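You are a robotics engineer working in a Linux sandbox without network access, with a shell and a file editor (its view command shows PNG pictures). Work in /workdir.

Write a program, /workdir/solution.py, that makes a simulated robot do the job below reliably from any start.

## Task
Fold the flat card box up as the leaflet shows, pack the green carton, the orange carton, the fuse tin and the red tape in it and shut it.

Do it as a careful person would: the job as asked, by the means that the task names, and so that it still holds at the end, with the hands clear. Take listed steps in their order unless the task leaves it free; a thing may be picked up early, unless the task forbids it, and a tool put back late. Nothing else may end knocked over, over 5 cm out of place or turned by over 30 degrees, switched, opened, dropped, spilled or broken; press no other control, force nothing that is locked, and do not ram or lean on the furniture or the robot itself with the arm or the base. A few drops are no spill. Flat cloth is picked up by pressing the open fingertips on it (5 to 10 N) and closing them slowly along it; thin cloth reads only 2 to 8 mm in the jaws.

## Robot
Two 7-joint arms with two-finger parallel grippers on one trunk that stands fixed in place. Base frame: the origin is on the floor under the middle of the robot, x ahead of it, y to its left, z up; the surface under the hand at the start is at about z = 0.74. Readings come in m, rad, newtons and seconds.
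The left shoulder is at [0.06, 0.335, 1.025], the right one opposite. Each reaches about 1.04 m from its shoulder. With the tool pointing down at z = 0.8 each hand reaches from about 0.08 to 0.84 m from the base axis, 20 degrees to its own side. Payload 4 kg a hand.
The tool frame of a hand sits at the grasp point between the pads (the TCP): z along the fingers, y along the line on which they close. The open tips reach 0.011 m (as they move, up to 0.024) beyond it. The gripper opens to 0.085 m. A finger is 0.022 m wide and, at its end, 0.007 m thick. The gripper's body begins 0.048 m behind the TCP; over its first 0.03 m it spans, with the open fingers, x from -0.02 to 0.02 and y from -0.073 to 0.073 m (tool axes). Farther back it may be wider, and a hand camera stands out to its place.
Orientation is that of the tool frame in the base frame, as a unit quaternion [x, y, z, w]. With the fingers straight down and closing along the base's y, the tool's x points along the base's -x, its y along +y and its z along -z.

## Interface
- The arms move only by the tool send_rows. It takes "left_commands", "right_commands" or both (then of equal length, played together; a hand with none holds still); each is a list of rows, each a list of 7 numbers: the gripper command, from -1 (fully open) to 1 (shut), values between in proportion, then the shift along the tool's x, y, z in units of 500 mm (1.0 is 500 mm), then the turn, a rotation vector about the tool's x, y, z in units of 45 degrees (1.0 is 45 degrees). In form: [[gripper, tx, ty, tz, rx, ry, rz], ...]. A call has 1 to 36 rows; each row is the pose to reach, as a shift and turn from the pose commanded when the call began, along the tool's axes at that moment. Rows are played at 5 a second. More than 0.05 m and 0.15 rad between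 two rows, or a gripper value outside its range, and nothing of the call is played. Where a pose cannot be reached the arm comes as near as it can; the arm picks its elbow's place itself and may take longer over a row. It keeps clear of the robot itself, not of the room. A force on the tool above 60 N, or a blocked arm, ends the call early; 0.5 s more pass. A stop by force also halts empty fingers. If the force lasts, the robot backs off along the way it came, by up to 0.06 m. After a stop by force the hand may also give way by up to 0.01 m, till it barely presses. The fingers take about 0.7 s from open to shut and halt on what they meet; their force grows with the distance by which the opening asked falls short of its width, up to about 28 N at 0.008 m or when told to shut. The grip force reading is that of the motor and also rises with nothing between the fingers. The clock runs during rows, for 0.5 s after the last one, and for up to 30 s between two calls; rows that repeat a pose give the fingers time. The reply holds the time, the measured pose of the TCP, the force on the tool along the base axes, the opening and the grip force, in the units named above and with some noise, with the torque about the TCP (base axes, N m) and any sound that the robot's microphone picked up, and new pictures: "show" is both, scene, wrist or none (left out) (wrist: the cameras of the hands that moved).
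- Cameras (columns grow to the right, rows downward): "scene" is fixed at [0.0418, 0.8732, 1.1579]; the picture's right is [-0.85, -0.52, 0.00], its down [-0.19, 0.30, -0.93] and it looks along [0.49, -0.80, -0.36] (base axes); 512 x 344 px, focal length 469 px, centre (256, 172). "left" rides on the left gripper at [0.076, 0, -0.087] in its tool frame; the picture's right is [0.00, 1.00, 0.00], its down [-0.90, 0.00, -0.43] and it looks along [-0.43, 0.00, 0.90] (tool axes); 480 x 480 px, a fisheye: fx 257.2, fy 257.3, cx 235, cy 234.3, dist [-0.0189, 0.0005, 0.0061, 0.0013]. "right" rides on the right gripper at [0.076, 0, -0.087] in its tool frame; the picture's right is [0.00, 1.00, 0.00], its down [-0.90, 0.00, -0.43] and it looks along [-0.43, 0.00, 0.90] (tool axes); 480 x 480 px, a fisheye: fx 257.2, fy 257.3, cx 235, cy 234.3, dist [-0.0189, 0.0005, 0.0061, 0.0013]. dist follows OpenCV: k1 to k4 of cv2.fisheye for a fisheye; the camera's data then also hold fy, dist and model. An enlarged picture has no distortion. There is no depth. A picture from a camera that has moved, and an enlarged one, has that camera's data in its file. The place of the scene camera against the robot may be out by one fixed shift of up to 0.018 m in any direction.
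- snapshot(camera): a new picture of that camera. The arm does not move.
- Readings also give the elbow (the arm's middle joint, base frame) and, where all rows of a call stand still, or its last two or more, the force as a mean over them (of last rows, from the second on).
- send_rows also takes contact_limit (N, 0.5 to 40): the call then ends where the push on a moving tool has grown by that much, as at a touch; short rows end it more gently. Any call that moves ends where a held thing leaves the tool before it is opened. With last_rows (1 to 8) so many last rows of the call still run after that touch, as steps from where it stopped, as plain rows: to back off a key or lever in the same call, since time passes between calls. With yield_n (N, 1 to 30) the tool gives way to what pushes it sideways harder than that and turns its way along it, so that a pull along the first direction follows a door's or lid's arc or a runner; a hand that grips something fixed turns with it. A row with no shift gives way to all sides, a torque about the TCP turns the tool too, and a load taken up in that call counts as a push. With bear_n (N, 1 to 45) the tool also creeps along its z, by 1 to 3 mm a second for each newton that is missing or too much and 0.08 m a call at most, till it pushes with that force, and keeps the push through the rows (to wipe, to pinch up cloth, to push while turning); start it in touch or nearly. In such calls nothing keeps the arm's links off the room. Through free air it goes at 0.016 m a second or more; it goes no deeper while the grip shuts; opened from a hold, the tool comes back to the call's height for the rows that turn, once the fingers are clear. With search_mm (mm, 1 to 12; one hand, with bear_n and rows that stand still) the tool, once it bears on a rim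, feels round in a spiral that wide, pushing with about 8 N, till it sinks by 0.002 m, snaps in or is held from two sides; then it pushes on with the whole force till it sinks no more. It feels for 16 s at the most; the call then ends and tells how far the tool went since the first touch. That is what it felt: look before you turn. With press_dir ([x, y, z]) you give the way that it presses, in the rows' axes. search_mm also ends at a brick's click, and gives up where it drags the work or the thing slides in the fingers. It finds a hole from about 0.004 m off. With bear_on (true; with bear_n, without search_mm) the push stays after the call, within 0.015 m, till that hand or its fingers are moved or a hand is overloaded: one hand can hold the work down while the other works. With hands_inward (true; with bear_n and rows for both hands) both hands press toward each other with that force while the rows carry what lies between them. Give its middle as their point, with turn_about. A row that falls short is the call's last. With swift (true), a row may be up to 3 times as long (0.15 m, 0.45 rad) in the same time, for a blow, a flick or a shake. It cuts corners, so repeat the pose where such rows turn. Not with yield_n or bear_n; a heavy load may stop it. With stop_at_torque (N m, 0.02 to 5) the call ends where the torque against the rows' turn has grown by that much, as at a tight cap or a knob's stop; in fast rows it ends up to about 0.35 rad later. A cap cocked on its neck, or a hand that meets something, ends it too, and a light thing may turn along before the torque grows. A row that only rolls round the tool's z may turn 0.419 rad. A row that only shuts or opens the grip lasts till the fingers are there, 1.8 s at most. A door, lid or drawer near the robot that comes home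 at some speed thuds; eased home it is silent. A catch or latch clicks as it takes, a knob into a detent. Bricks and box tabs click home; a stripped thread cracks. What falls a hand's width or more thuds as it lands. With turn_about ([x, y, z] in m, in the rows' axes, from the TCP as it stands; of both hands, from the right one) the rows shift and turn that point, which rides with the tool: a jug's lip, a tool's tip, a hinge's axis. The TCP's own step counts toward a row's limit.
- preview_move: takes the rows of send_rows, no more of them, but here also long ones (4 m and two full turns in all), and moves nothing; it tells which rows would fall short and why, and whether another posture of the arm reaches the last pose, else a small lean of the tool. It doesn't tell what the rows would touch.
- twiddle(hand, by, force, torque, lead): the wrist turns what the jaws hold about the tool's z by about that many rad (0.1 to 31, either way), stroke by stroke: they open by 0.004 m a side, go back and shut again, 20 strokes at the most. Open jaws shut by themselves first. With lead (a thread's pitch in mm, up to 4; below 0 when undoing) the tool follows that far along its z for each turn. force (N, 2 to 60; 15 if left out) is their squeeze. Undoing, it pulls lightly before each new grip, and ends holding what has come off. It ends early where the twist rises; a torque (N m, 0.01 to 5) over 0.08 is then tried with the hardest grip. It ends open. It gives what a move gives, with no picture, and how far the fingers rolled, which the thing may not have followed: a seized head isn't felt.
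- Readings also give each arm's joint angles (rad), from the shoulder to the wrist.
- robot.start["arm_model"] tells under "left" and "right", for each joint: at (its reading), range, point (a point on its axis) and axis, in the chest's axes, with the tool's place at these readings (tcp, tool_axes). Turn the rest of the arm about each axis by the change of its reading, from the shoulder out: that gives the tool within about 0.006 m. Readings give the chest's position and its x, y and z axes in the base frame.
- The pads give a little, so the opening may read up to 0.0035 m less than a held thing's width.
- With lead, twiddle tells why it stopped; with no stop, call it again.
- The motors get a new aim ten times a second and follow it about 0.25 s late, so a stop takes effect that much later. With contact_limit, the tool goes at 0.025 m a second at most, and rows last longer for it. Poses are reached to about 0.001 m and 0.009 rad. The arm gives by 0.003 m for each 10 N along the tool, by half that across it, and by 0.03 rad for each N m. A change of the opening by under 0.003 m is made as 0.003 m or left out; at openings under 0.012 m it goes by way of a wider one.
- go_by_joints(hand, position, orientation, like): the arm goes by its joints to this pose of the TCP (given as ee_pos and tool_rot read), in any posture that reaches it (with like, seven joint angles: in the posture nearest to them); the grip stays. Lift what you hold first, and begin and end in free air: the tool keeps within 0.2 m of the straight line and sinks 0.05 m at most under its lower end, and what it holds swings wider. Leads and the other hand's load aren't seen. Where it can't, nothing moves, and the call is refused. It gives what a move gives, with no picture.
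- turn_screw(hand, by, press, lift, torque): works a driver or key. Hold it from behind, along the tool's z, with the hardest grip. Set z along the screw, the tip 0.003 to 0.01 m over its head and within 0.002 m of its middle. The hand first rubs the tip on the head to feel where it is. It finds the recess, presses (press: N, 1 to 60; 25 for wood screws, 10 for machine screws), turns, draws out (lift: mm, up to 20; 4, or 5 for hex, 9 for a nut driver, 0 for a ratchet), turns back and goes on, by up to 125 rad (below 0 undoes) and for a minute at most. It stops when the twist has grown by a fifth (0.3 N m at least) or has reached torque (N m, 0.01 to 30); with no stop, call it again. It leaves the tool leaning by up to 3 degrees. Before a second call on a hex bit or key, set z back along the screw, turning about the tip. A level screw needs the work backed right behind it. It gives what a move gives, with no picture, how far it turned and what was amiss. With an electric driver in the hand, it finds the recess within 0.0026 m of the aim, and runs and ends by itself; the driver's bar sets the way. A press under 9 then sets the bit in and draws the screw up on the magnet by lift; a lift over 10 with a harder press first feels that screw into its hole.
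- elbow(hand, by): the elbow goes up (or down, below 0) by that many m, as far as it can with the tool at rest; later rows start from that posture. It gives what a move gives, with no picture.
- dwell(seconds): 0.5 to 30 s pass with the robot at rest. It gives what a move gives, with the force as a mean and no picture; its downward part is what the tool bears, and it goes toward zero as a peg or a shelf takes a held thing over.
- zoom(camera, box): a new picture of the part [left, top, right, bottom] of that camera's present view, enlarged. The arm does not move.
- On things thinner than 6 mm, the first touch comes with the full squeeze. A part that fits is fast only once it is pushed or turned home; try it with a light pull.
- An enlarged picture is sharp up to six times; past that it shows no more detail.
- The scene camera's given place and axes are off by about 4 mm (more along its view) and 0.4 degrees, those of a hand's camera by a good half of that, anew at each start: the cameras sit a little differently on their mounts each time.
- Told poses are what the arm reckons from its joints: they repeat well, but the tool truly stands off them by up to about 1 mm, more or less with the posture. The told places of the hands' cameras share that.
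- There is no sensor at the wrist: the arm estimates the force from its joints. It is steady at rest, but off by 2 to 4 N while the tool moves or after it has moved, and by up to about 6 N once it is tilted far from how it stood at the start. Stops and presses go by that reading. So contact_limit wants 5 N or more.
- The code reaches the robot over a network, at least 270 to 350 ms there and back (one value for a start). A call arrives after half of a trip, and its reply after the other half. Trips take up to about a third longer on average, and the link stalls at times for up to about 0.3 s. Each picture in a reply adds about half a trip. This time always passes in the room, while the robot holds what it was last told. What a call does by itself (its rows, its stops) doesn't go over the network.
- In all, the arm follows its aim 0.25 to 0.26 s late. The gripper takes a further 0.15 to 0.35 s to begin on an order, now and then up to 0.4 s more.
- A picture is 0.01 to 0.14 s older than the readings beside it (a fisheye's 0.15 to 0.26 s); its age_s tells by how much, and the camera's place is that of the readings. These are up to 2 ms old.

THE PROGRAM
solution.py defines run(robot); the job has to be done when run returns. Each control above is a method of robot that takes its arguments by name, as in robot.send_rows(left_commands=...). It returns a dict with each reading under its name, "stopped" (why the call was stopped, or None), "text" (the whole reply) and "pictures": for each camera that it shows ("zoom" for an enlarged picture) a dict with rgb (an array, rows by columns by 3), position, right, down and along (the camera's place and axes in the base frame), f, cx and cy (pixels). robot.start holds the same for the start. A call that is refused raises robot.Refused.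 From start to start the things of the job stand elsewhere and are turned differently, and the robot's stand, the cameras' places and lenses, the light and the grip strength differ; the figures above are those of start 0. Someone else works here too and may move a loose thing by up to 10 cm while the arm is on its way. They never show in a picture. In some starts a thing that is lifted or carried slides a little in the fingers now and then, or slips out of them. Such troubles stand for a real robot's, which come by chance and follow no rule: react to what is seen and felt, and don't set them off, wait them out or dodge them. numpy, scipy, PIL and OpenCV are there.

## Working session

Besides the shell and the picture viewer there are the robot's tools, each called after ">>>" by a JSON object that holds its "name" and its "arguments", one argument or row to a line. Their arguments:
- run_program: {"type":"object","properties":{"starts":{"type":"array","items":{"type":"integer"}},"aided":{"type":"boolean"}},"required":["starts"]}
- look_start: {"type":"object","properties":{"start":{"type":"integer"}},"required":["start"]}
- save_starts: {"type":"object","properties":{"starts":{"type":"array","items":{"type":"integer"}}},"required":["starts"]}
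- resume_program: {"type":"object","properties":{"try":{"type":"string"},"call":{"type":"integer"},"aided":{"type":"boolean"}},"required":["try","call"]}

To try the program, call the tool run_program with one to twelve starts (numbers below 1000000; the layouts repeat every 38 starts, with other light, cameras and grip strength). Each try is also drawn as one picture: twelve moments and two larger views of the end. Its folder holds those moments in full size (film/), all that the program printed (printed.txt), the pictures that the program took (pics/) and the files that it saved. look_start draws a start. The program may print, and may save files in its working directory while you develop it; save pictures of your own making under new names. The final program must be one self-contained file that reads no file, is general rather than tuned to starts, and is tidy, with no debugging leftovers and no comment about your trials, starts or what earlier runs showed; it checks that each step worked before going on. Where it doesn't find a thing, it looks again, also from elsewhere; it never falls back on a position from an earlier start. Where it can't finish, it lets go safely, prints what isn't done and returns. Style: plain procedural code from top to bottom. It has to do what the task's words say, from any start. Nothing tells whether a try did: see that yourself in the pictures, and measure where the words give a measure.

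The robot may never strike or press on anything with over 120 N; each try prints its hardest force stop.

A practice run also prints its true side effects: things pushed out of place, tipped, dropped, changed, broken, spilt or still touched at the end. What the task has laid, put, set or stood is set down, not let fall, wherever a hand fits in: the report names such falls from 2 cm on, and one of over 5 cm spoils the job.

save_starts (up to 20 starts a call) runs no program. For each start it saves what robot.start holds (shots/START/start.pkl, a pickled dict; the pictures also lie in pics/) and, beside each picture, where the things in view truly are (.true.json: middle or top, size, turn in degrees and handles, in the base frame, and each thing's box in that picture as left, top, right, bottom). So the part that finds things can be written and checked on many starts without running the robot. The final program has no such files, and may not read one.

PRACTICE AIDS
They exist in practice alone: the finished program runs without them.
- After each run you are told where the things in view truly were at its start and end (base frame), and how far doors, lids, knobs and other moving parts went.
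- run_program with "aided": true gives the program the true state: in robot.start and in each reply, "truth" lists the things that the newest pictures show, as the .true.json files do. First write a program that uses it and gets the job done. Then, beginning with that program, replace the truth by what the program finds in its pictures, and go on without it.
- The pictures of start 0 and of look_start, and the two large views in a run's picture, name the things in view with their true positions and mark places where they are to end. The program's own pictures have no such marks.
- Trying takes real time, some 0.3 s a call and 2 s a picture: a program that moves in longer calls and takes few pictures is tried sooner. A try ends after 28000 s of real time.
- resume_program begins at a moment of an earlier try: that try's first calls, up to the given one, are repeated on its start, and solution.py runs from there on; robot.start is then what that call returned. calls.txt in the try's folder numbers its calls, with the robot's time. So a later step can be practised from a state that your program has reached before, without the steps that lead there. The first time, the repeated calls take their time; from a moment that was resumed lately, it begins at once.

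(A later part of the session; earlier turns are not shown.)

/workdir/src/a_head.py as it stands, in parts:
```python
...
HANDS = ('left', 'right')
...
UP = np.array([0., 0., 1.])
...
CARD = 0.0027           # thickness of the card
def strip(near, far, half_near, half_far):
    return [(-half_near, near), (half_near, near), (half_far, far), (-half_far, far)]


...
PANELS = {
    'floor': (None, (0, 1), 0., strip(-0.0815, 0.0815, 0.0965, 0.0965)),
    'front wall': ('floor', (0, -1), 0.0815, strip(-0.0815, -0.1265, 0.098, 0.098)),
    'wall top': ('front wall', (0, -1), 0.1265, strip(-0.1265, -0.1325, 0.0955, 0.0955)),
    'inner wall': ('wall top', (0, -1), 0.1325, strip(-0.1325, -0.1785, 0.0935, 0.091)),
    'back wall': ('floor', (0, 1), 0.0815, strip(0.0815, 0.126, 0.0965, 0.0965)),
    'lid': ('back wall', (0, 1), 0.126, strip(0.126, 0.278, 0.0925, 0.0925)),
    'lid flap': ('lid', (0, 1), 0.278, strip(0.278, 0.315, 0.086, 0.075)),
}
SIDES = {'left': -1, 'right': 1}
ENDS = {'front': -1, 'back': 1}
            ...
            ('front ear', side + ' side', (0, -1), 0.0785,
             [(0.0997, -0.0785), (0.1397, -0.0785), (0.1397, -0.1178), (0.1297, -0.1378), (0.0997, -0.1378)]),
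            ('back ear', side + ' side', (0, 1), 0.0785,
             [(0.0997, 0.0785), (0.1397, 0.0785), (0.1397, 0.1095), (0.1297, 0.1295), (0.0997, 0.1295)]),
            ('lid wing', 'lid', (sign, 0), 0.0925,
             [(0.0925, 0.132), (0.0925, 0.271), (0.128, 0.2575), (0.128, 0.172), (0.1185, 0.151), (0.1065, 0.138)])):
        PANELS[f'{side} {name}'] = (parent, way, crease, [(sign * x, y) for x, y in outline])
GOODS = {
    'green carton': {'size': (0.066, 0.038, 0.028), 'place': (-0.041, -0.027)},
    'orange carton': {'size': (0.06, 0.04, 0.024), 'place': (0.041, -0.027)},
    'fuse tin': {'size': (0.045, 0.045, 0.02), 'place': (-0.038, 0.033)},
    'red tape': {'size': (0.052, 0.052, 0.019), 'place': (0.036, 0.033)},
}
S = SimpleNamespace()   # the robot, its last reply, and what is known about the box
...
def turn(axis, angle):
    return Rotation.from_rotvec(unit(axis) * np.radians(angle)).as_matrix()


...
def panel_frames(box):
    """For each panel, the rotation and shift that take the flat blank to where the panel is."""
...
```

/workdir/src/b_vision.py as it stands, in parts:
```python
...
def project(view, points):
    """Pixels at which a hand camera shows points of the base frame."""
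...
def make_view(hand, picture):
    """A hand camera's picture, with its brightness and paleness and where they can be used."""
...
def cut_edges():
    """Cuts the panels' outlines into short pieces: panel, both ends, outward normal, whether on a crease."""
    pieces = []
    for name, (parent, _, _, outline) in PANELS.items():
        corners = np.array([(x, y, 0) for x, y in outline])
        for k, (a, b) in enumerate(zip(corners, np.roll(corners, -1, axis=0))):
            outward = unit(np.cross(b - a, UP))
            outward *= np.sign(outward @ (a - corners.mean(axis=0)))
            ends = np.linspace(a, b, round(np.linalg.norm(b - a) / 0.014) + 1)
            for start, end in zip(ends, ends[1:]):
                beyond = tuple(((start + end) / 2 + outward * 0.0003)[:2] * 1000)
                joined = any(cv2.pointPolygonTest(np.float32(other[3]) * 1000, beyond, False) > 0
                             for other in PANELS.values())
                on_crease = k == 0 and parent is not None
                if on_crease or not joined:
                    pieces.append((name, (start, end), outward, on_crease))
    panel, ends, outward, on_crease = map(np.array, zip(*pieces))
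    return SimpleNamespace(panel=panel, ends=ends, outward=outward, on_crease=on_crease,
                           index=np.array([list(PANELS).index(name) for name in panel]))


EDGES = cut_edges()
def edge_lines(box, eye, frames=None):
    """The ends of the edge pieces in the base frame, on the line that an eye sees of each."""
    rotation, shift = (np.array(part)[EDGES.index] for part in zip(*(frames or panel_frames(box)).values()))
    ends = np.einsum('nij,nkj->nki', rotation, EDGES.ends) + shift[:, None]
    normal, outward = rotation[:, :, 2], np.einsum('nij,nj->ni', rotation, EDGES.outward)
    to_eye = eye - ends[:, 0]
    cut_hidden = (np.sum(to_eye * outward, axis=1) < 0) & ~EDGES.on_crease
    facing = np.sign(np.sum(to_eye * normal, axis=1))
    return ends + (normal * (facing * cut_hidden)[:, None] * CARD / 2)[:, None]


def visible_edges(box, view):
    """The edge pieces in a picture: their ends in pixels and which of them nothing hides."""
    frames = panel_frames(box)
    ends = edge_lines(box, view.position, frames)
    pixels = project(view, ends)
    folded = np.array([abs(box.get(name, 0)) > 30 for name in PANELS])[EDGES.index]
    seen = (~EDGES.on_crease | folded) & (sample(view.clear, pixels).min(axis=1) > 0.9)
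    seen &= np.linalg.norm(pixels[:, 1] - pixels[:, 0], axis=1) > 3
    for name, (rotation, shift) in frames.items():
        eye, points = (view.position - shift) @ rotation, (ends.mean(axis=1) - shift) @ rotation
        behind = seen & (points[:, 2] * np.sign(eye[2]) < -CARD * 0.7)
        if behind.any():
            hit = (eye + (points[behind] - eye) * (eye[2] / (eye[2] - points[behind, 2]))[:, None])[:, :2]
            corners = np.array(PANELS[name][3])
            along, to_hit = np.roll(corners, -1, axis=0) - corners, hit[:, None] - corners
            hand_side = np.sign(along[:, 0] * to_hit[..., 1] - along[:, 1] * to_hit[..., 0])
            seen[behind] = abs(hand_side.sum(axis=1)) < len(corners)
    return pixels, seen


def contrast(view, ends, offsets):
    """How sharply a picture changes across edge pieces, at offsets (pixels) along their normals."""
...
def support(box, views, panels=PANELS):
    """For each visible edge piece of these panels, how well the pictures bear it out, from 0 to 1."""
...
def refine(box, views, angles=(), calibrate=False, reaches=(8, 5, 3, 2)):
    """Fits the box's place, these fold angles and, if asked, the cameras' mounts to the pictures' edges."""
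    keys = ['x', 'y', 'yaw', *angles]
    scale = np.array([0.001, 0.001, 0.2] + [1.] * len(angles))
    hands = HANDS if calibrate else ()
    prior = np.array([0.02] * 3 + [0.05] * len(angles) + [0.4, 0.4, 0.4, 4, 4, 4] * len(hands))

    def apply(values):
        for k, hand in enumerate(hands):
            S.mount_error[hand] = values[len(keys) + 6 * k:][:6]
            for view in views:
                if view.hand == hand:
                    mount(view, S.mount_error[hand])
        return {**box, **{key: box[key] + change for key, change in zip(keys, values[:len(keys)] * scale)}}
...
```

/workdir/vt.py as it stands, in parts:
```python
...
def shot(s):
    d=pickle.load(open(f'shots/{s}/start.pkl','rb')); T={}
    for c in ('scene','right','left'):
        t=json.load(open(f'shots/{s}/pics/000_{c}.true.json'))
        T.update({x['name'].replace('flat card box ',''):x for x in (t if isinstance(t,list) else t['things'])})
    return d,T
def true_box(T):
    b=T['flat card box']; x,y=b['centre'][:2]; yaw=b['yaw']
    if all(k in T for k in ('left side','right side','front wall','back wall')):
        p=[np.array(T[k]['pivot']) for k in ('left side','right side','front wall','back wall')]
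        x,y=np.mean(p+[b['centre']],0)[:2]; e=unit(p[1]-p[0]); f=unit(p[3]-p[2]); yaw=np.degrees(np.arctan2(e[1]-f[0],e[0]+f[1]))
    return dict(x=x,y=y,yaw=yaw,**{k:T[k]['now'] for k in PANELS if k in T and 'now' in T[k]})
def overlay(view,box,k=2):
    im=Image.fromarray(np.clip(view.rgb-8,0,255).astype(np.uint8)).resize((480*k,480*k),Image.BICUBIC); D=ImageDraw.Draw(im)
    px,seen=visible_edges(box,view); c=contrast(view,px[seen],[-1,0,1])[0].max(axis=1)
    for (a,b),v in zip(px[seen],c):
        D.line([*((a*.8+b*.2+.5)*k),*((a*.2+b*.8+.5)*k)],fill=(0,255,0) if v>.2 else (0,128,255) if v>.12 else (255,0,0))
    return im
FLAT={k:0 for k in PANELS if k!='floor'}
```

View /workdir/runs/038_start33/film.png

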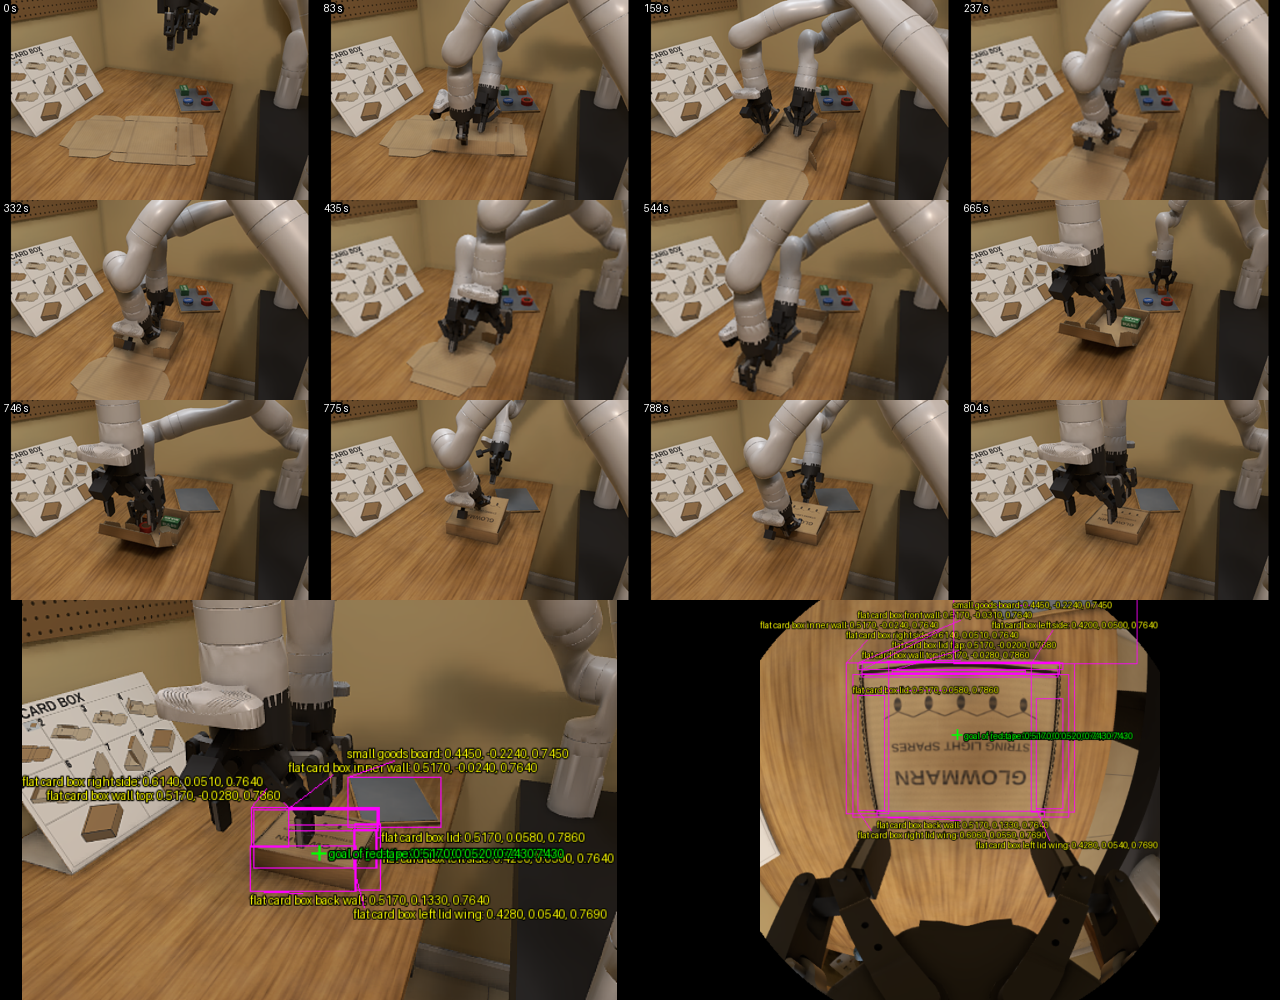

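```bash
cd /workdir; cat >> vt.py <<'E'
def looks(run): return [pickle.load(open(f,'rb')) for f in sorted(glob.glob(f'runs/{run}/look*.pkl'))]
def sheet(ims,cols,out='m.png'):
    w,h=ims[0].size; M=Image.new('RGB',(w*cols,h*((len(ims)+cols-1)//cols)))
    for k,i in enumerate(ims): M.paste(i,((k%cols)*w,(k//cols)*h))
    M.save(out)
def calib(L):
    S.mount_error={h:np.zeros(6) for h in HANDS}
    views=[make_view(l['hand'],l['pic']) for l in L if l['tag']=='cal']; t=L[0]['truth']
    b=refine(dict(t,x=t['x']+.003,y=t['y']-.003),views,calibrate=True)
    return b,t,views
def err(b,t): return '%.1f,%.1f,%.1f'%((b['x']-t['x'])*1e3,(b['y']-t['y'])*1e3,b['yaw']-t['yaw'])
RUNS=['036_start0','038_start13','038_start17','038_start33']
E
cat > t3.py <<'E'
from vt import *
for r in RUNS:
    L=looks(r); t0=time.time(); b,t,views=calib(L)
    print(r,err(b,t),{h:np.round(e,2).tolist() for h,e in S.mount_error.items()},'%.1fs'%(time.time()-t0))
    print('   ',' '.join(err(refine(b,[v]),b)+'(%.2f)'%support(b,[v]).mean() for v in views))
ims=[]
for n,l in enumerate(L):
    if l['panels']:
        im=overlay(make_view(l['hand'],l['pic']),l['truth'],1).crop((60,0,420,360)); ImageDraw.Draw(im).text((2,2),'%d %s'%(n,l['tag']),fill=(255,255,0)); ims.append(im)
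sheet(ims,4)
E
python3 t3.py
```

```text
036_start0 0.8,0.3,-0.1 {'left': [2.43, 2.83, 0.11, -0.08, 0.07, -0.03], 'right': [-1.22, -2.87, -1.66, 0.04, -0.18, -0.05]} 0.7s
    -0.1,-0.2,-0.0(0.99) 0.1,-0.1,0.0(1.00) -0.1,-0.2,0.0(0.98) -0.1,-0.3,-0.1(1.00) 0.3,0.7,-0.2(0.99) 0.1,0.3,0.1(0.97) 0.1,0.8,0.0(0.98) -0.0,-0.0,0.0(0.95)
038_start13 2.4,-0.5,-0.3 {'left': [4.19, -1.61, 7.22, -0.04, -0.1, -0.01], 'right': [-1.03, -2.01, 1.22, -0.33, 0.07, -0.01]} 0.8s
    0.1,0.5,0.1(0.98) -0.6,0.5,-0.1(1.00) 0.2,0.2,-0.1(0.97) 0.3,0.4,-0.1(1.00) -0.6,-0.2,0.0(0.99) -0.2,-0.1,0.0(0.93) -0.0,-0.3,0.0(0.97) 0.4,-1.2,0.2(0.93)
038_start17 -0.6,1.1,-0.3 {'left': [2.11, -2.79, 2.96, -0.02, -0.08, 0.01], 'right': [-0.2, -1.12, 1.93, 0.12, 0.3, 0.1]} 0.7s
    -0.3,-0.6,-0.0(0.99) -0.0,-0.5,-0.1(0.99) 0.0,0.0,0.0(0.99) -0.3,-0.5,-0.0(0.99) 0.3,-0.0,0.1(0.99) 0.2,0.0,0.1(0.98) -0.1,0.5,0.0(0.99) 0.3,0.5,-0.0(0.98)
038_start33 1.5,0.6,0.0 {'left': [0.4, -2.19, 0.98, 0.01, 0.19, 0.02], 'right': [-2.93, 0.5, 1.74, -0.03, 0.05, 0.13]} 0.7s
    0.2,0.3,-0.0(0.97) 0.0,-0.1,0.0(0.99) 0.0,0.2,-0.1(0.95) 0.4,0.2,-0.0(1.00) -0.1,-0.0,0.0(0.98) -0.6,-0.2,-0.1(0.99) -0.2,-0.2,0.1(1.00) 0.2,-0.1,-0.0(0.99)
```

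View /workdir/m.png

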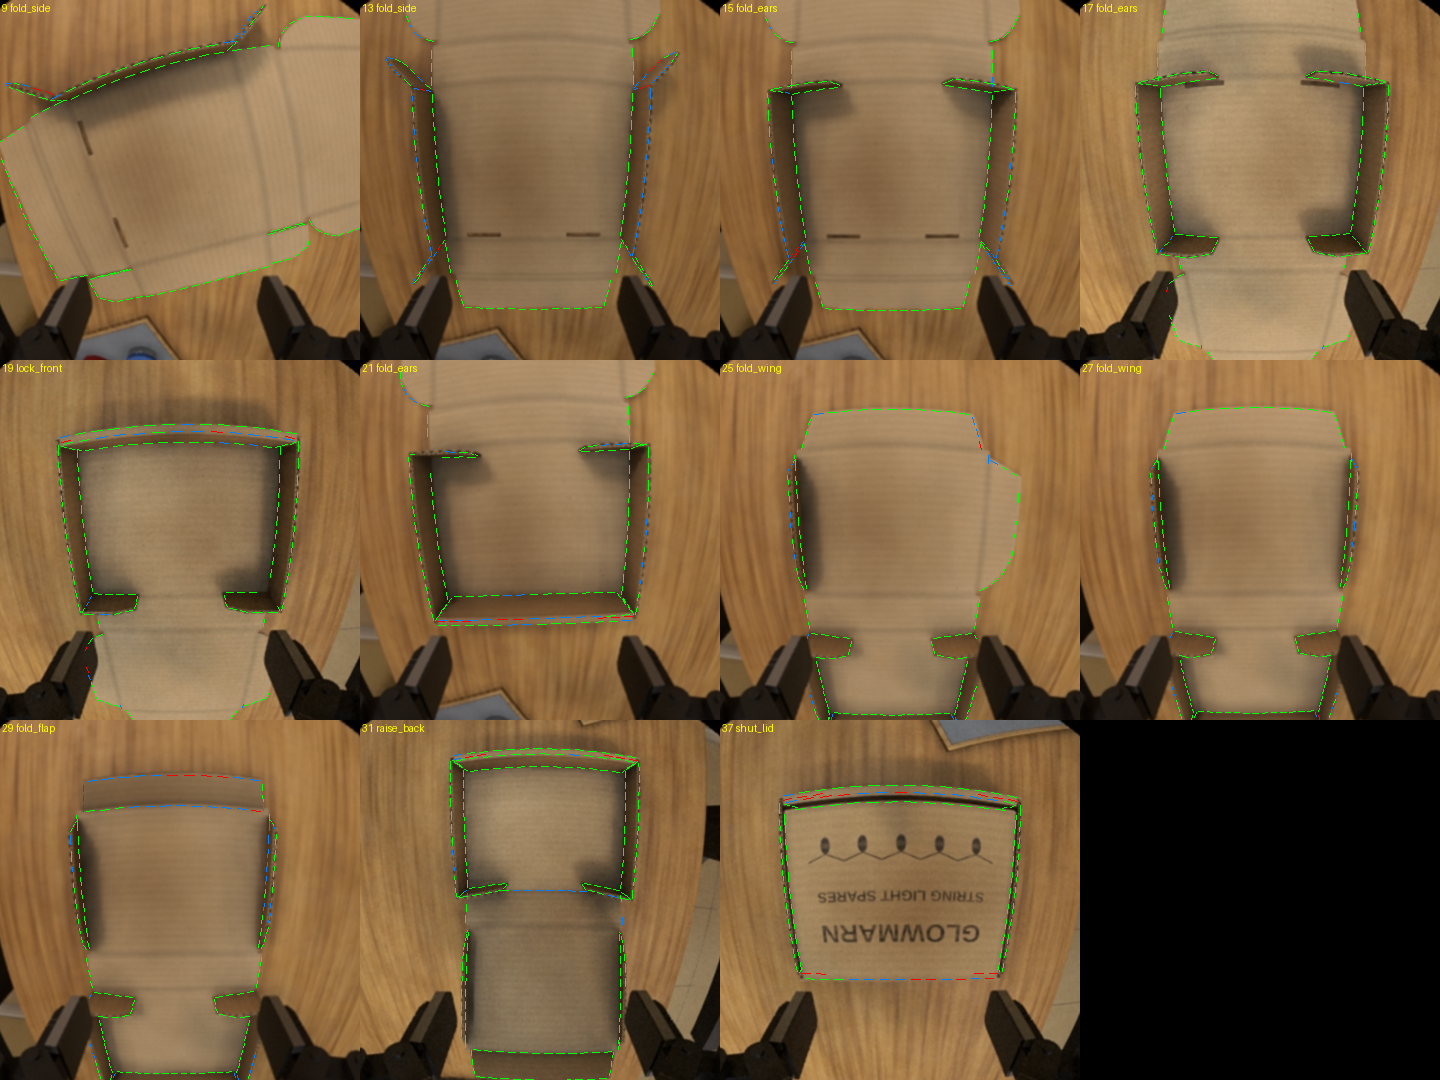

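```bash
cd /workdir; cat > t4.py <<'E'
from vt import *
from collections import defaultdict
res=defaultdict(list)
for r in RUNS:
    L=looks(r); b,t,views=calib(L)
    for v in views:
        px,seen=visible_edges(t,v); offs=np.arange(-4,4.1,.25)
        f,n=contrast(v,px[seen],offs); f=gaussian_filter1d(f,3,axis=1); o=offs[f.argmax(1)]
        E=edge_lines(t,v.position)[seen].mean(1); out=EDGES.outward[seen]@turn(UP,t['yaw']).T
        k=np.sum((project(v,E+out*.001)-project(v,E))*n,1)
        for p,w,e,m,s in zip(EDGES.panel[seen],EDGES.outward[seen],EDGES.ends[seen],o/k,f.max(1)):
            if s>.15: res[p,tuple(np.round(w[:2],1))].append(m)
print('; '.join('%s %s %.1f'%(p,[float(x) for x in w],np.median(v)) for (p,w),v in sorted(res.items())))
T=L[0]['T']; R=turn(UP,t['yaw'])
for k,v in T.items():
    if 'pivot' in v: print(k,np.round((np.array(v['pivot'])-(t['x'],t['y'],.74))@R*1e3,1),np.round((np.array(v['centre'])-(t['x'],t['y'],.74))@R*1e3,1),v['size'])
E
python3 t4.py
```

```text
back wall [-1.0, 0.0] 3.4; back wall [1.0, 0.0] 3.3; front wall [-1.0, -0.0] 2.2; front wall [1.0, -0.0] 1.7; inner wall [-1.0, -0.1] 0.0; inner wall [-0.0, -1.0] -1.7; inner wall [1.0, -0.1] -0.6; left back ear [-1.0, -0.0] -0.3; left back ear [-0.9, 0.4] 0.4; left back ear [-0.0, 1.0] 1.6; left back ear [1.0, -0.0] -0.6; left front ear [-1.0, 0.0] 0.0; left front ear [-0.9, -0.4] -0.8; left front ear [0.0, -1.0] -1.2; left front ear [1.0, 0.0] -1.1; left lid wing [-1.0, 0.0] 0.8; left lid wing [-0.9, -0.4] -0.9; left lid wing [-0.7, -0.7] -1.4; left lid wing [-0.4, -0.9] -1.0; left lid wing [-0.4, 0.9] 2.4; left side [-1.0, 0.0] 0.0; lid [-1.0, 0.0] -0.4; lid [1.0, 0.0] 0.9; lid flap [-1.0, 0.3] 1.0; lid flap [0.0, 1.0] 1.3; lid flap [1.0, 0.3] 1.8; right back ear [-1.0, 0.0] -0.3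; right back ear [0.0, 1.0] 1.2; right back ear [0.9, 0.4] 0.0; right back ear [1.0, 0.0] -0.4; right front ear [-1.0, -0.0] -0.3; right front ear [-0.0, -1.0] -1.0; right front ear [0.9, -0.4] -1.3; right front ear [1.0, -0.0] -0.8; right lid wing [0.4, -0.9] -0.9; right lid wing [0.4, 0.9] 1.4; right lid wing [0.7, -0.7] -1.2; right lid wing [0.9, -0.4] -0.6; right lid wing [1.0, -0.0] 0.9; right side [1.0, -0.0] -0.3Traceback (most recent call last):
  File "/workdir/t4.py", line 16, in <module>
    if 'pivot' in v: print(k,np.round((np.array(v['pivot'])-(t['x'],t['y'],.74))@R*1e3,1),np.round((np.array(v['centre'])-(t['x'],t['y'],.74))@R*1e3,1),v['size'])
                                                                                                                                                        ~^^^^^^^^
KeyError: 'size'
```

```bash
cd /workdir; cat > t5.py <<'E'
from vt import *
from collections import defaultdict
P=defaultdict(list)
def add(T):
    if not all(k in T for k in ('left side','right side','front wall','back wall')): return
    t=true_box(T); R=turn(UP,t['yaw'])
    for k,v in T.items():
        if 'pivot' in v and abs(v['now'])<.5 or k in('flat card box','inside'):
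            P[k].append(np.r_[(np.array(v.get('pivot',v.get('centre',v.get('top'))))-(t['x'],t['y'],.74))@R,(np.array(v.get('centre',v.get('top')))-(t['x'],t['y'],.74))@R]*1e3)
for s in range(38): add(shot(s)[1])
for r in RUNS: add(looks(r)[7]['T'])
for k,v in P.items(): print(k,len(v),np.round(np.mean(v,0),1).tolist())
print(looks(RUNS[1])[7]['T']['left side'])
E
python3 t5.py
```

```text
flat card box 38 [0.1, -0.0, 1.0, 0.1, -0.0, 1.0]
inside 38 [0.0, 1.6, 3.0, 0.0, 1.6, 3.0]
left front ear 31 [-119.7, -78.2, 1.0, -119.0, -106.8, 1.0]
front wall 38 [0.0, -81.6, 1.0, -0.0, -104.3, 1.0]
wall top 36 [0.1, -126.6, 1.0, -0.0, -130.2, 1.0]
left side 38 [-96.6, 0.0, 1.0, -119.1, 0.0, 1.0]
inner wall 31 [0.1, -133.5, 1.0, 0.1, -155.7, 1.0]
left back ear 28 [-119.8, 78.2, 1.0, -119.0, 103.7, 1.0]
right front ear 34 [119.8, -78.2, 1.0, 119.0, -106.8, 1.0]
back wall 38 [0.0, 81.6, 1.0, -0.0, 104.1, 1.0]
right side 38 [96.5, 0.0, 1.0, 119.1, 0.0, 1.0]
right back ear 26 [119.7, 78.2, 1.0, 118.8, 103.6, 1.0]
right lid wing 7 [92.1, 203.1, 1.0, 109.1, 206.3, 1.0]
lid 9 [0.1, 126.3, 1.0, -0.1, 203.3, 1.0]
left lid wing 4 [-91.9, 203.6, 1.0, -109.4, 206.2, 1.0]
lid flap 1 [0.1, 279.6, 1.0, 0.4, 298.0, 1.0]
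{'name': 'flat card box left side', 'centre': [0.512, 0.195, 0.741], 'moves': 'turns', 'axis': [0.82, -0.57, 0.0], 'pivot': [0.499, 0.177, 0.741], 'now': 0.0, 'shut_open': [90.0, 0.0]}
```

```bash
cd /workdir; python3 - <<'E'
s=open('/workdir/src/a_head.py').read()
a=s.index("    'floor': (None"); b=s.index("SIDES =")
s=s[:a]+'''    'floor': (None, (0, 1), 0., strip(-0.0815, 0.0815, 0.0965, 0.0965)),
    'front wall': ('floor', (0, -1), 0.0815, strip(-0.0815, -0.1266, 0.0995, 0.0995)),
    'wall top': ('front wall', (0, -1), 0.1266, strip(-0.1266, -0.1335, 0.0955, 0.0955)),
    'inner wall': ('wall top', (0, -1), 0.1335, strip(-0.1335, -0.1768, 0.0932, 0.0908)),
    'back wall': ('floor', (0, 1), 0.0815, strip(0.0815, 0.1263, 0.0995, 0.0995)),
    'lid': ('back wall', (0, 1), 0.1263, strip(0.1263, 0.2796, 0.0925, 0.0925)),
    'lid flap': ('lid', (0, 1), 0.2796, strip(0.2796, 0.3163, 0.087, 0.076)),
}
'''+s[b:]
s=s.replace("(0.1397, -0.1178), (0.1297, -0.1378), (0.0997, -0.1378)]","(0.1397, -0.1165), (0.1292, -0.1367), (0.1002, -0.1367)]").replace("[(0.0997, -0.0785)","[(0.1002, -0.0785)")
s=s.replace("[(0.0997, 0.0785), (0.1397, 0.0785), (0.1397, 0.1095), (0.1297, 0.1295), (0.0997, 0.1295)]","[(0.1002, 0.0785), (0.1397, 0.0785), (0.1397, 0.1105), (0.1292, 0.131), (0.1002, 0.131)]")
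s=s.replace("[(0.0925, 0.132), (0.0925, 0.271), (0.128, 0.2575), (0.128, 0.172), (0.1185, 0.151), (0.1065, 0.138)]","[(0.0925, 0.133), (0.0925, 0.273), (0.1287, 0.259), (0.1287, 0.174), (0.118, 0.152), (0.106, 0.139)]")
open('/workdir/src/a_head.py','w').write(s)
E
cat > t6.py <<'E'
from vt import *
def merit(box, view):
    pixels, seen = visible_edges(box, view)
    pixels = pixels[seen]
    marks = np.clip((contrast(view, pixels, [-1, 0, 1])[0].max(axis=1) - 0.06) / 0.14, 0, 1)
    start, along = pixels[:, 0], pixels[:, 1] - pixels[:, 0]
    apart = pixels.mean(axis=1)[:, None] - start
    share = np.clip(np.sum(apart * along, axis=2) / np.sum(along ** 2, axis=1), 0, 1)
    crowd = np.sum(np.linalg.norm(apart - share[..., None] * along, axis=2) < 2.5, axis=1)
    return np.sum((marks - 0.4) / np.maximum(crowd, 1) * np.minimum(np.linalg.norm(along,axis=1)/12,1))
def states(name):
    if name.endswith('side'):
        sd=name.split()[0]
        return [{name:a,sd+' front ear':e,sd+' back ear':e} for a in range(0,103,3) for e in ((0,) if a<84 else (0,-20,-40))]
    if name=='front wall':
        return [dict(zip(('front wall','wall top','inner wall'),v)) for v in [(0,0,0),(2,12,2),(2,25,2),(4,45,3),(6,63,4),(20,63,4),(35,63,4),(45,64,4),(52,66,34),(60,66,50),(90,94,86)]]
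    if name=='back wall':
        return [{name:a,'lid':0} for a in range(0,50,2)]+[{name:b,'lid':l} for b in (70,78,84,88) for l in range(20,96,3)]
    return [{name:a} for a in range(-60 if 'ear' in name else 0,112,2)]
if __name__=='__main__':
  for r in RUNS:
    L=looks(r); b,t,views=calib(L); print(r,'cal',err(b,t))
    if r==RUNS[0]: L=L[:12]+looks('037_start0')
    out=[];pe=[]
    for n,l in enumerate(L):
        if l['tag'] in('cal','good'): continue
        v=make_view(l['hand'],l['pic']); t=l['truth']; box=dict(l['prior']); box['x']+=.002; box['y']-=.002
        box=refine(box,[v])
        P=[p for p in l['panels'] if p not in('wall top','inner wall','lid') and not(l['tag']=='fold_side' and 'ear' in p)]
        for p in P:
            st=states(p); m=np.array([merit({**box,**s},v) for s in st]); k=m.argmax(); box.update(st[k])
            far=[abs(s[p]-st[k][p])+abs(s.get('lid',0)-st[k].get('lid',0))>12 for s in st]; k2=np.where(far,m,-99).argmax()
            out.append([p,st[k][p],m[k]-m[k2],st[k2][p]])
        box=refine(box,[v],l['panels'],reaches=(3,2,2))
        for o in out[len(out)-len(P):] if P else []: o+=[box[o[0]],t[o[0]]]
        pe.append(err(box,t)+'(%.2f)'%support(box,[v]).mean())
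    print('  ',' | '.join('%s %d>%.0f t%.0f m%.1f@%d'%(''.join(w[0] for w in p.split()).upper(),a,f,t,m,a2) for p,a,m,a2,f,t in out)); print('  ',' '.join(pe))
E
python3 t6.py
```

```text
036_start0 cal 0.5,-0.9,-0.1
   LS 93>93 t90 m13.2@78 | RS 84>85 t87 m12.4@102 | LBE 92>93 t94 m4.2@76 | RBE 92>93 t93 m4.8@78 | LFE 90>89 t89 m4.8@104 | RFE 90>90 t86 m5.1@104 | FW 90>92 t89 m21.9@52 | LLW 94>97 t99 m6.8@108 | RLW 98>102 t99 m7.4@84 | LF 50>50 t50 m9.5@36 | BW 32>33 t34 m35.2@12
   -0.0,-0.6,-0.2(0.98) 0.8,-1.2,-0.0(0.94) 1.1,-1.1,-0.1(0.95) 0.6,-1.4,-0.2(0.95) -0.1,-0.5,-0.2(0.95) 0.7,-1.4,-0.1(0.88) 1.0,-0.5,0.0(0.89) 0.2,-0.9,0.1(0.75) 0.9,-1.7,0.2(0.89) 1.4,-1.1,-0.2(0.92) 1.0,-1.9,-0.2(0.89) 0.6,-2.4,-0.1(0.74) 1.3,-1.1,-0.1(0.81) 1.3,-1.1,0.1(0.90) 0.8,-0.9,0.1(0.94) 1.4,-0.5,0.0(0.96) 2.9,-0.9,0.3(0.96) 2.1,-1.1,0.1(0.92) 2.4,-0.8,0.7(0.93) 1.9,-1.5,-0.5(0.88) 0.8,-2.2,0.0(0.84) 1.2,-1.0,-0.4(0.89)
038_start13 cal 1.3,0.2,-0.3
   LS 96>94 t92 m16.0@57 | RS 93>92 t91 m12.8@78 | RBE 86>86 t87 m3.8@72 | LBE 86>88 t88 m4.4@2 | RFE 90>89 t88 m3.9@104 | LFE 88>88 t88 m2.5@102 | FW 90>93 t89 m23.0@2 | RBE 94>96 t97 m3.5@0 | LBE 96>98 t98 m4.3@82 | LLW 96>98 t100 m6.8@110 | RLW 96>101 t99 m5.6@110 | LF 48>52 t50 m9.5@100 | BW 34>34 t34 m35.9@12 | BW 88>88 t87 m14.6@84
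   1.7,-0.3,-0.0(0.96) 1.4,0.0,-0.2(0.97) 0.9,0.4,-0.3(0.96) 2.0,0.3,-0.3(0.95) 1.1,-0.5,-0.4(0.91) 1.9,0.1,-0.0(0.84) 1.5,-0.2,0.1(0.84) 1.4,0.6,-0.2(0.76) 1.3,-0.8,-0.2(0.89) 1.0,-2.1,-0.0(0.86) 1.7,-0.8,0.0(0.91) 1.7,-3.1,0.0(0.74) 1.5,-1.8,0.1(0.82) 2.4,0.6,-0.3(0.94) 1.4,-1.3,-0.4(0.74) 2.1,-1.5,-0.0(0.84) 1.7,-0.3,0.0(0.93) 1.6,0.8,0.1(0.96) 3.6,-0.8,0.4(0.93) 2.7,0.7,-0.3(0.93) 1.8,-1.1,-0.0(0.88) 2.2,0.8,0.2(0.88) 1.2,-1.8,-0.1(0.81) 2.3,-1.3,0.1(0.84) 0.9,-1.5,-0.0(0.78)
038_start17 cal -0.4,-0.3,-0.2
   RS 87>89 t91 m15.4@102 | LS 93>96 t92 m15.3@66 | RBE 88>87 t87 m3.4@72 | LBE 88>88 t88 m3.4@74 | RFE 88>88 t88 m1.9@102 | LFE 88>88 t88 m2.5@102 | FW 90>92 t89 m28.0@2 | RBE 94>96 t96 m3.4@2 | LBE 96>97 t97 m4.5@82 | LLW 96>99 t100 m6.9@110 | RLW 98>102 t100 m8.6@46 | LF 48>52 t49 m8.4@102 | BW 32>35 t34 m36.2@10 | BW 88>90 t87 m12.6@84
   -0.1,-1.8,-0.3(0.99) -0.5,0.0,-0.2(0.95) -0.8,0.3,-0.4(0.99) -0.5,0.2,-0.2(0.93) -0.7,-0.2,-0.4(0.96) -0.9,-1.1,-0.3(0.85) -0.8,-0.0,-0.4(0.90) -0.5,-0.6,-0.1(0.71) -0.5,-1.8,-0.1(0.89) -0.6,0.3,-0.4(0.92) -0.7,-1.8,-0.4(0.89) -0.2,-1.4,-0.3(0.74) -0.3,-0.4,-0.3(0.83) 0.1,-0.3,-0.1(0.91) -0.9,-0.6,-0.3(0.81) 0.3,-0.2,-0.0(0.88) -0.8,0.9,-0.0(0.95) -0.6,-0.7,-0.2(0.93) 0.9,0.1,-0.0(0.96) -0.4,-0.6,-0.7(0.92) -1.5,-0.3,-0.6(0.92) -0.7,0.3,-0.6(0.85) 0.2,-0.5,-0.2(0.84) -0.5,0.5,-0.7(0.86) -0.5,1.8,-0.3(0.77)
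038_start33 cal 0.2,0.2,0.0
   LS 93>96 t93 m19.0@69 | RS 93>94 t91 m14.1@78 | RBE 88>88 t88 m3.3@74 | LBE 86>88 t89 m4.0@2 | RFE 92>90 t88 m4.9@78 | LFE 92>90 t88 m4.8@78 | FW 90>91 t89 m27.4@2 | RBE 100>101 t97 m3.7@86 | LBE 96>98 t98 m4.2@0 | LLW 102>104 t100 m7.6@84 | RLW 100>101 t100 m7.4@86 | LF 48>52 t50 m3.0@102 | BW 34>36 t34 m34.2@12 | BW 88>88 t87 m12.7@84
   -0.1,0.5,0.0(0.99) 0.5,0.3,-0.1(0.94) 0.4,0.1,-0.2(0.88) 0.8,0.5,0.1(0.90) -0.3,0.4,-0.1(0.95) 0.1,-0.1,-0.1(0.79) 0.3,0.4,-0.0(0.92) -0.0,-0.2,-0.1(0.79) 0.9,-0.9,0.0(0.82) 0.2,-0.4,-0.1(0.96) 0.4,-0.9,-0.0(0.84) 0.6,-0.9,0.0(0.75) 0.2,-0.9,-0.0(0.85) 0.8,0.4,-0.1(0.92) -0.2,-0.2,-0.3(0.81) 0.9,-0.1,0.0(0.90) -0.6,0.6,-0.3(0.93) 0.7,0.7,-0.3(0.93) -0.3,0.5,-0.4(0.93) 1.4,0.6,-0.1(0.87) 2.1,0.1,0.5(0.95) 1.4,1.5,0.1(0.83) 0.6,-0.8,-0.0(0.83) 1.0,0.3,0.2(0.91) -0.1,0.6,0.3(0.83)
```

```bash
cd /workdir; python3 - <<'E'
s=open('/workdir/src/b_vision.py').read()
s=s.replace('''    return SimpleNamespace(panel=panel, ends=ends, outward=outward, on_crease=on_crease,
                           index=np.array([list(PANELS).index(name) for name in panel]))''','''    return SimpleNamespace(panel=panel, ends=ends, outward=outward, on_crease=on_crease,
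                           index=np.array([list(PANELS).index(name) for name in panel]),
                           parent=np.array([list(PANELS).index(PANELS[name][0] or name) for name in panel]))''')
a=s.index("    rotation, shift = (np.array(part)[EDGES.index]"); b=s.index("def visible_edges")
s=s[:a]+'''    rotations, shifts = map(np.array, zip(*(frames or panel_frames(box)).values()))
    rotation, parent_normal = rotations[EDGES.index], rotations[EDGES.parent, :, 2]
    ends = np.einsum('nij,nkj->nki', rotation, EDGES.ends) + shifts[EDGES.index, None]
    normal, outward = rotation[:, :, 2], np.einsum('nij,nj->ni', rotation, EDGES.outward)
    sees_face, sees_parent, sees_cut = (np.sum((eye - ends[:, 0]) * way, axis=1, keepdims=True) > 0
                                        for way in (normal, parent_normal, outward))
    at_crease = (normal + parent_normal) * np.where(sees_face & sees_parent, INNER, -OUTER)
    at_cut = normal * np.where(sees_cut, 0, 2 * sees_face - 1)
    return ends + np.where(EDGES.on_crease[:, None], at_crease, at_cut)[:, None] * CARD / 2


'''+s[b:]
s=s.replace("[0.05] * len(angles)","[APRIOR] * len(angles)")
open('/workdir/src/b_vision.py','w').write(s)
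E
cat > t7.py <<'E'
from vt import *
import vt
D_=[]
vt.INNER,vt.OUTER,vt.APRIOR=0,0,.05
for r in RUNS:
    L=looks(r); b,t,views=calib(L); off=np.array([b[k]-t[k] for k in('x','y','yaw')])
    if r==RUNS[0]: L=L[:12]+looks('037_start0')
    D_.append([(l,make_view(l['hand'],l['pic']),off) for l in L if l['tag'] not in('cal','good','shut_lid')])
for I,O,A in ((0,0,None),(0,0,.25),(1,.7,.25),(1,0,.25),(.6,.6,.25),(1,.7,.6)):
    vt.INNER,vt.OUTER,vt.APRIOR=I,O,A or 0; rng=np.random.default_rng(0); E={0:[],1:[]}; AE=[]
    for d in D_:
        for l,v,off in d:
            t=l['truth']; fold=[k for k in FLAT if abs(t[k])>10]; box={**t,**{k:t[k]+rng.normal()*2.5 for k in fold}}; box['x']+=.002; box['y']-=.002
            b=refine(box,[v],fold if A else ())
            E[int(bool(l['panels']))].append((np.array([b[k]-t[k] for k in('x','y','yaw')])-off)*(1e3,1e3,1)); AE+=[b[k]-t[k] for k in l['panels']]
    print(I,O,A,*['mean%s sd%s max%s'%tuple(np.round(f(E[k],0),1) for f in(np.mean,np.std,lambda e,a:np.abs(e).max(a))) for k in (1,0)],'ang %.1f %.1f'%(np.mean(AE),np.std(AE)))
E
python3 t7.py
```

```text
0 0 None mean[ 0.2 -0.2 -0. ] sd[0.7 1.1 0.2] max[1.6 2.8 0.5] mean[ 0.3 -0.7  0.1] sd[1.  1.2 0.3] max[4.2 5.  1. ] ang -0.0 2.1
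0 0 0.25 mean[ 0.2 -0.3 -0. ] sd[0.6 0.6 0.2] max[1.5 2.2 0.5] mean[ 0.3 -0.5  0.1] sd[0.8 0.8 0.2] max[2.4 2.5 0.9] ang 1.0 2.1
1 0.7 0.25 mean[ 0.  -0.1  0. ] sd[0.5 0.6 0.2] max[1.3 2.2 0.5] mean[ 0.1 -0.3  0.1] sd[0.4 0.8 0.2] max[1.2 2.3 0.6] ang 1.0 2.0
1 0 0.25 mean[ 0.  -0.2  0. ] sd[0.5 0.6 0.2] max[1.3 2.2 0.5] mean[ 0.1 -0.4  0.1] sd[0.5 0.8 0.2] max[2.1 2.1 0.6] ang 1.1 2.0
0.6 0.6 0.25 mean[ 0.1 -0.2  0. ] sd[0.5 0.6 0.2] max[1.2 2.2 0.5] mean[ 0.3 -0.4  0.1] sd[0.7 0.8 0.2] max[2.8 3.1 0.7] ang 1.0 2.0
1 0.7 0.6 mean[ 0.1 -0.2  0. ] sd[0.5 0.7 0.2] max[1.3 2.1 0.5] mean[ 0.3 -0.4  0.1] sd[0.8 0.9 0.3] max[4.1 3.8 1.2] ang 0.9 1.9
```

```bash
cd /workdir; sed -i 's/INNER, -OUTER/1, -0.7/; s/\[APRIOR\]/[0.25]/' src/b_vision.py; for r in 13 33; do sed -n '/^pack green/,/^shut/p' runs/038_start$r/log.txt | tr -s ' ' | tr '\n' '|'; echo; done; sed -n 327,350p runs/038_start13/calls.txt | tr '\n' ';'; cat > t8.py <<'E'
from vt import *
ims=[]
for r in ['037_start0']+RUNS[1:]:
    for l in looks(r):
        if l['tag']=='good':
            ims.append(Image.fromarray(l['pic']['rgb']).crop((90,40,400,300)))
            if '13' in r: print({k:(v['centre'],v['yaw']) for k,v in l['T'].items() if k in GOODS})
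sheet(ims[:1]+ims[3:10]+ims[12:14]+ims[15:17],4)
E
python3 t8.py
```

```text
pack green carton call 282| .grip F[-1 -1 0] w37.5 tip[ -84 -200 14] | .down F[-2 -1 1] w37.5 tip[-41 -26 6] |pack orange carton call 296| .grip F[-3 -1 -1] w37.3 tip[-101 -283 14] | .down F[-1 -1 1] w37.3 tip[ 42 -27 3] |pack fuse tin call 311| .grip F[-1 -2 0] w43.9 tip[-198 -177 13] | .down F[-1 -2 1] w43.9 tip[-38 33 5] |pack red tape call 326| .grip F[-1 -2 30] w54.5 tip[-209 -258 23] | FAILED the thing slipped out of the fingers|pack red tape 1 call 336| .grip F[-4 0 4] w48.1 tip[-212 -258 14] | .down F[ 0 -1 -1] w49.2 tip[35 34 2] |shut_lid call 350|
pack green carton call 282| .grip F[0 0 0] w37.6 tip[ -9 -314 14] | .down F[0 1 1] w37.6 tip[-40 -28 6] |pack orange carton call 296| .grip F[0 0 1] w39.6 tip[ -85 -350 13] | .down F[1 0 2] w39.6 tip[ 41 -28 5] |pack fuse tin call 311| .grip F[1 2 0] w44.8 tip[ -57 -208 14] | FAILED the thing slipped out of the fingers|pack fuse tin 1 call 322| .grip F[-1 0 0] w44.4 tip[ 22 -116 2] | .down F[2 2 2] w44.4 tip[-38 32 5] |pack red tape call 336| .grip F[0 1 0] w51.6 tip[-134 -243 12] | .down F[-2 0 5] w51.6 tip[37 34 4] |shut_lid call 351|
327 701.2 s send_rows;328 703.8 s send_rows;329 704.1 s snapshot;330 706.2 s send_rows;331 707.7 s send_rows;332 709.8 s send_rows;333 711.9 s send_rows;334 712.2 s snapshot;335 713.8 s send_rows;336 715.7 s send_rows;337 717.5 s send_rows;338 717.8 s snapshot;339 719.8 s send_rows;340 721.3 s send_rows;341 723.1 s send_rows;342 726.1 s send_rows;343 726.5 s snapshot;344 728.8 s send_rows;345 733.0 s send_rows;346 734.9 s send_rows;347 736.7 s send_rows;348 737.0 s snapshot;349 739.5 s send_rows;350 741.1 s send_rows;{'green carton': ([0.432, -0.14, 0.765], -11.0), 'orange carton': ([0.416, -0.223, 0.763], -11.0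), 'fuse tin': ([0.317, -0.118, 0.761], -101.0), 'red tape': ([0.301, -0.201, 0.76], -101.0)}
{'green carton': ([0.472, 0.035, 0.757], 1.0), 'orange carton': ([0.416, -0.223, 0.763], -11.0), 'fuse tin': ([0.317, -0.118, 0.761], -101.0), 'red tape': ([0.301, -0.201, 0.76], -101.0)}
{'green carton': ([0.472, 0.035, 0.757], 1.0), 'orange carton': ([0.377, -0.179, 0.763], -10.0), 'fuse tin': ([0.317, -0.118, 0.761], -101.0), 'red tape': ([0.301, -0.201, 0.76], -101.0)}
{'green carton': ([0.472, 0.035, 0.757], 1.0), 'orange carton': ([0.377, -0.179, 0.763], -10.0), 'fuse tin': ([0.474, 0.094, 0.753], -100.0), 'red tape': ([0.301, -0.201, 0.76], -101.0)}
{'green carton': ([0.472, 0.035, 0.757], 1.0), 'orange carton': ([0.379, -0.183, 0.763], -17.0), 'fuse tin': ([0.474, 0.094, 0.753], -100.0), 'red tape': ([0.305, -0.2, 0.76], -102.0)}
```

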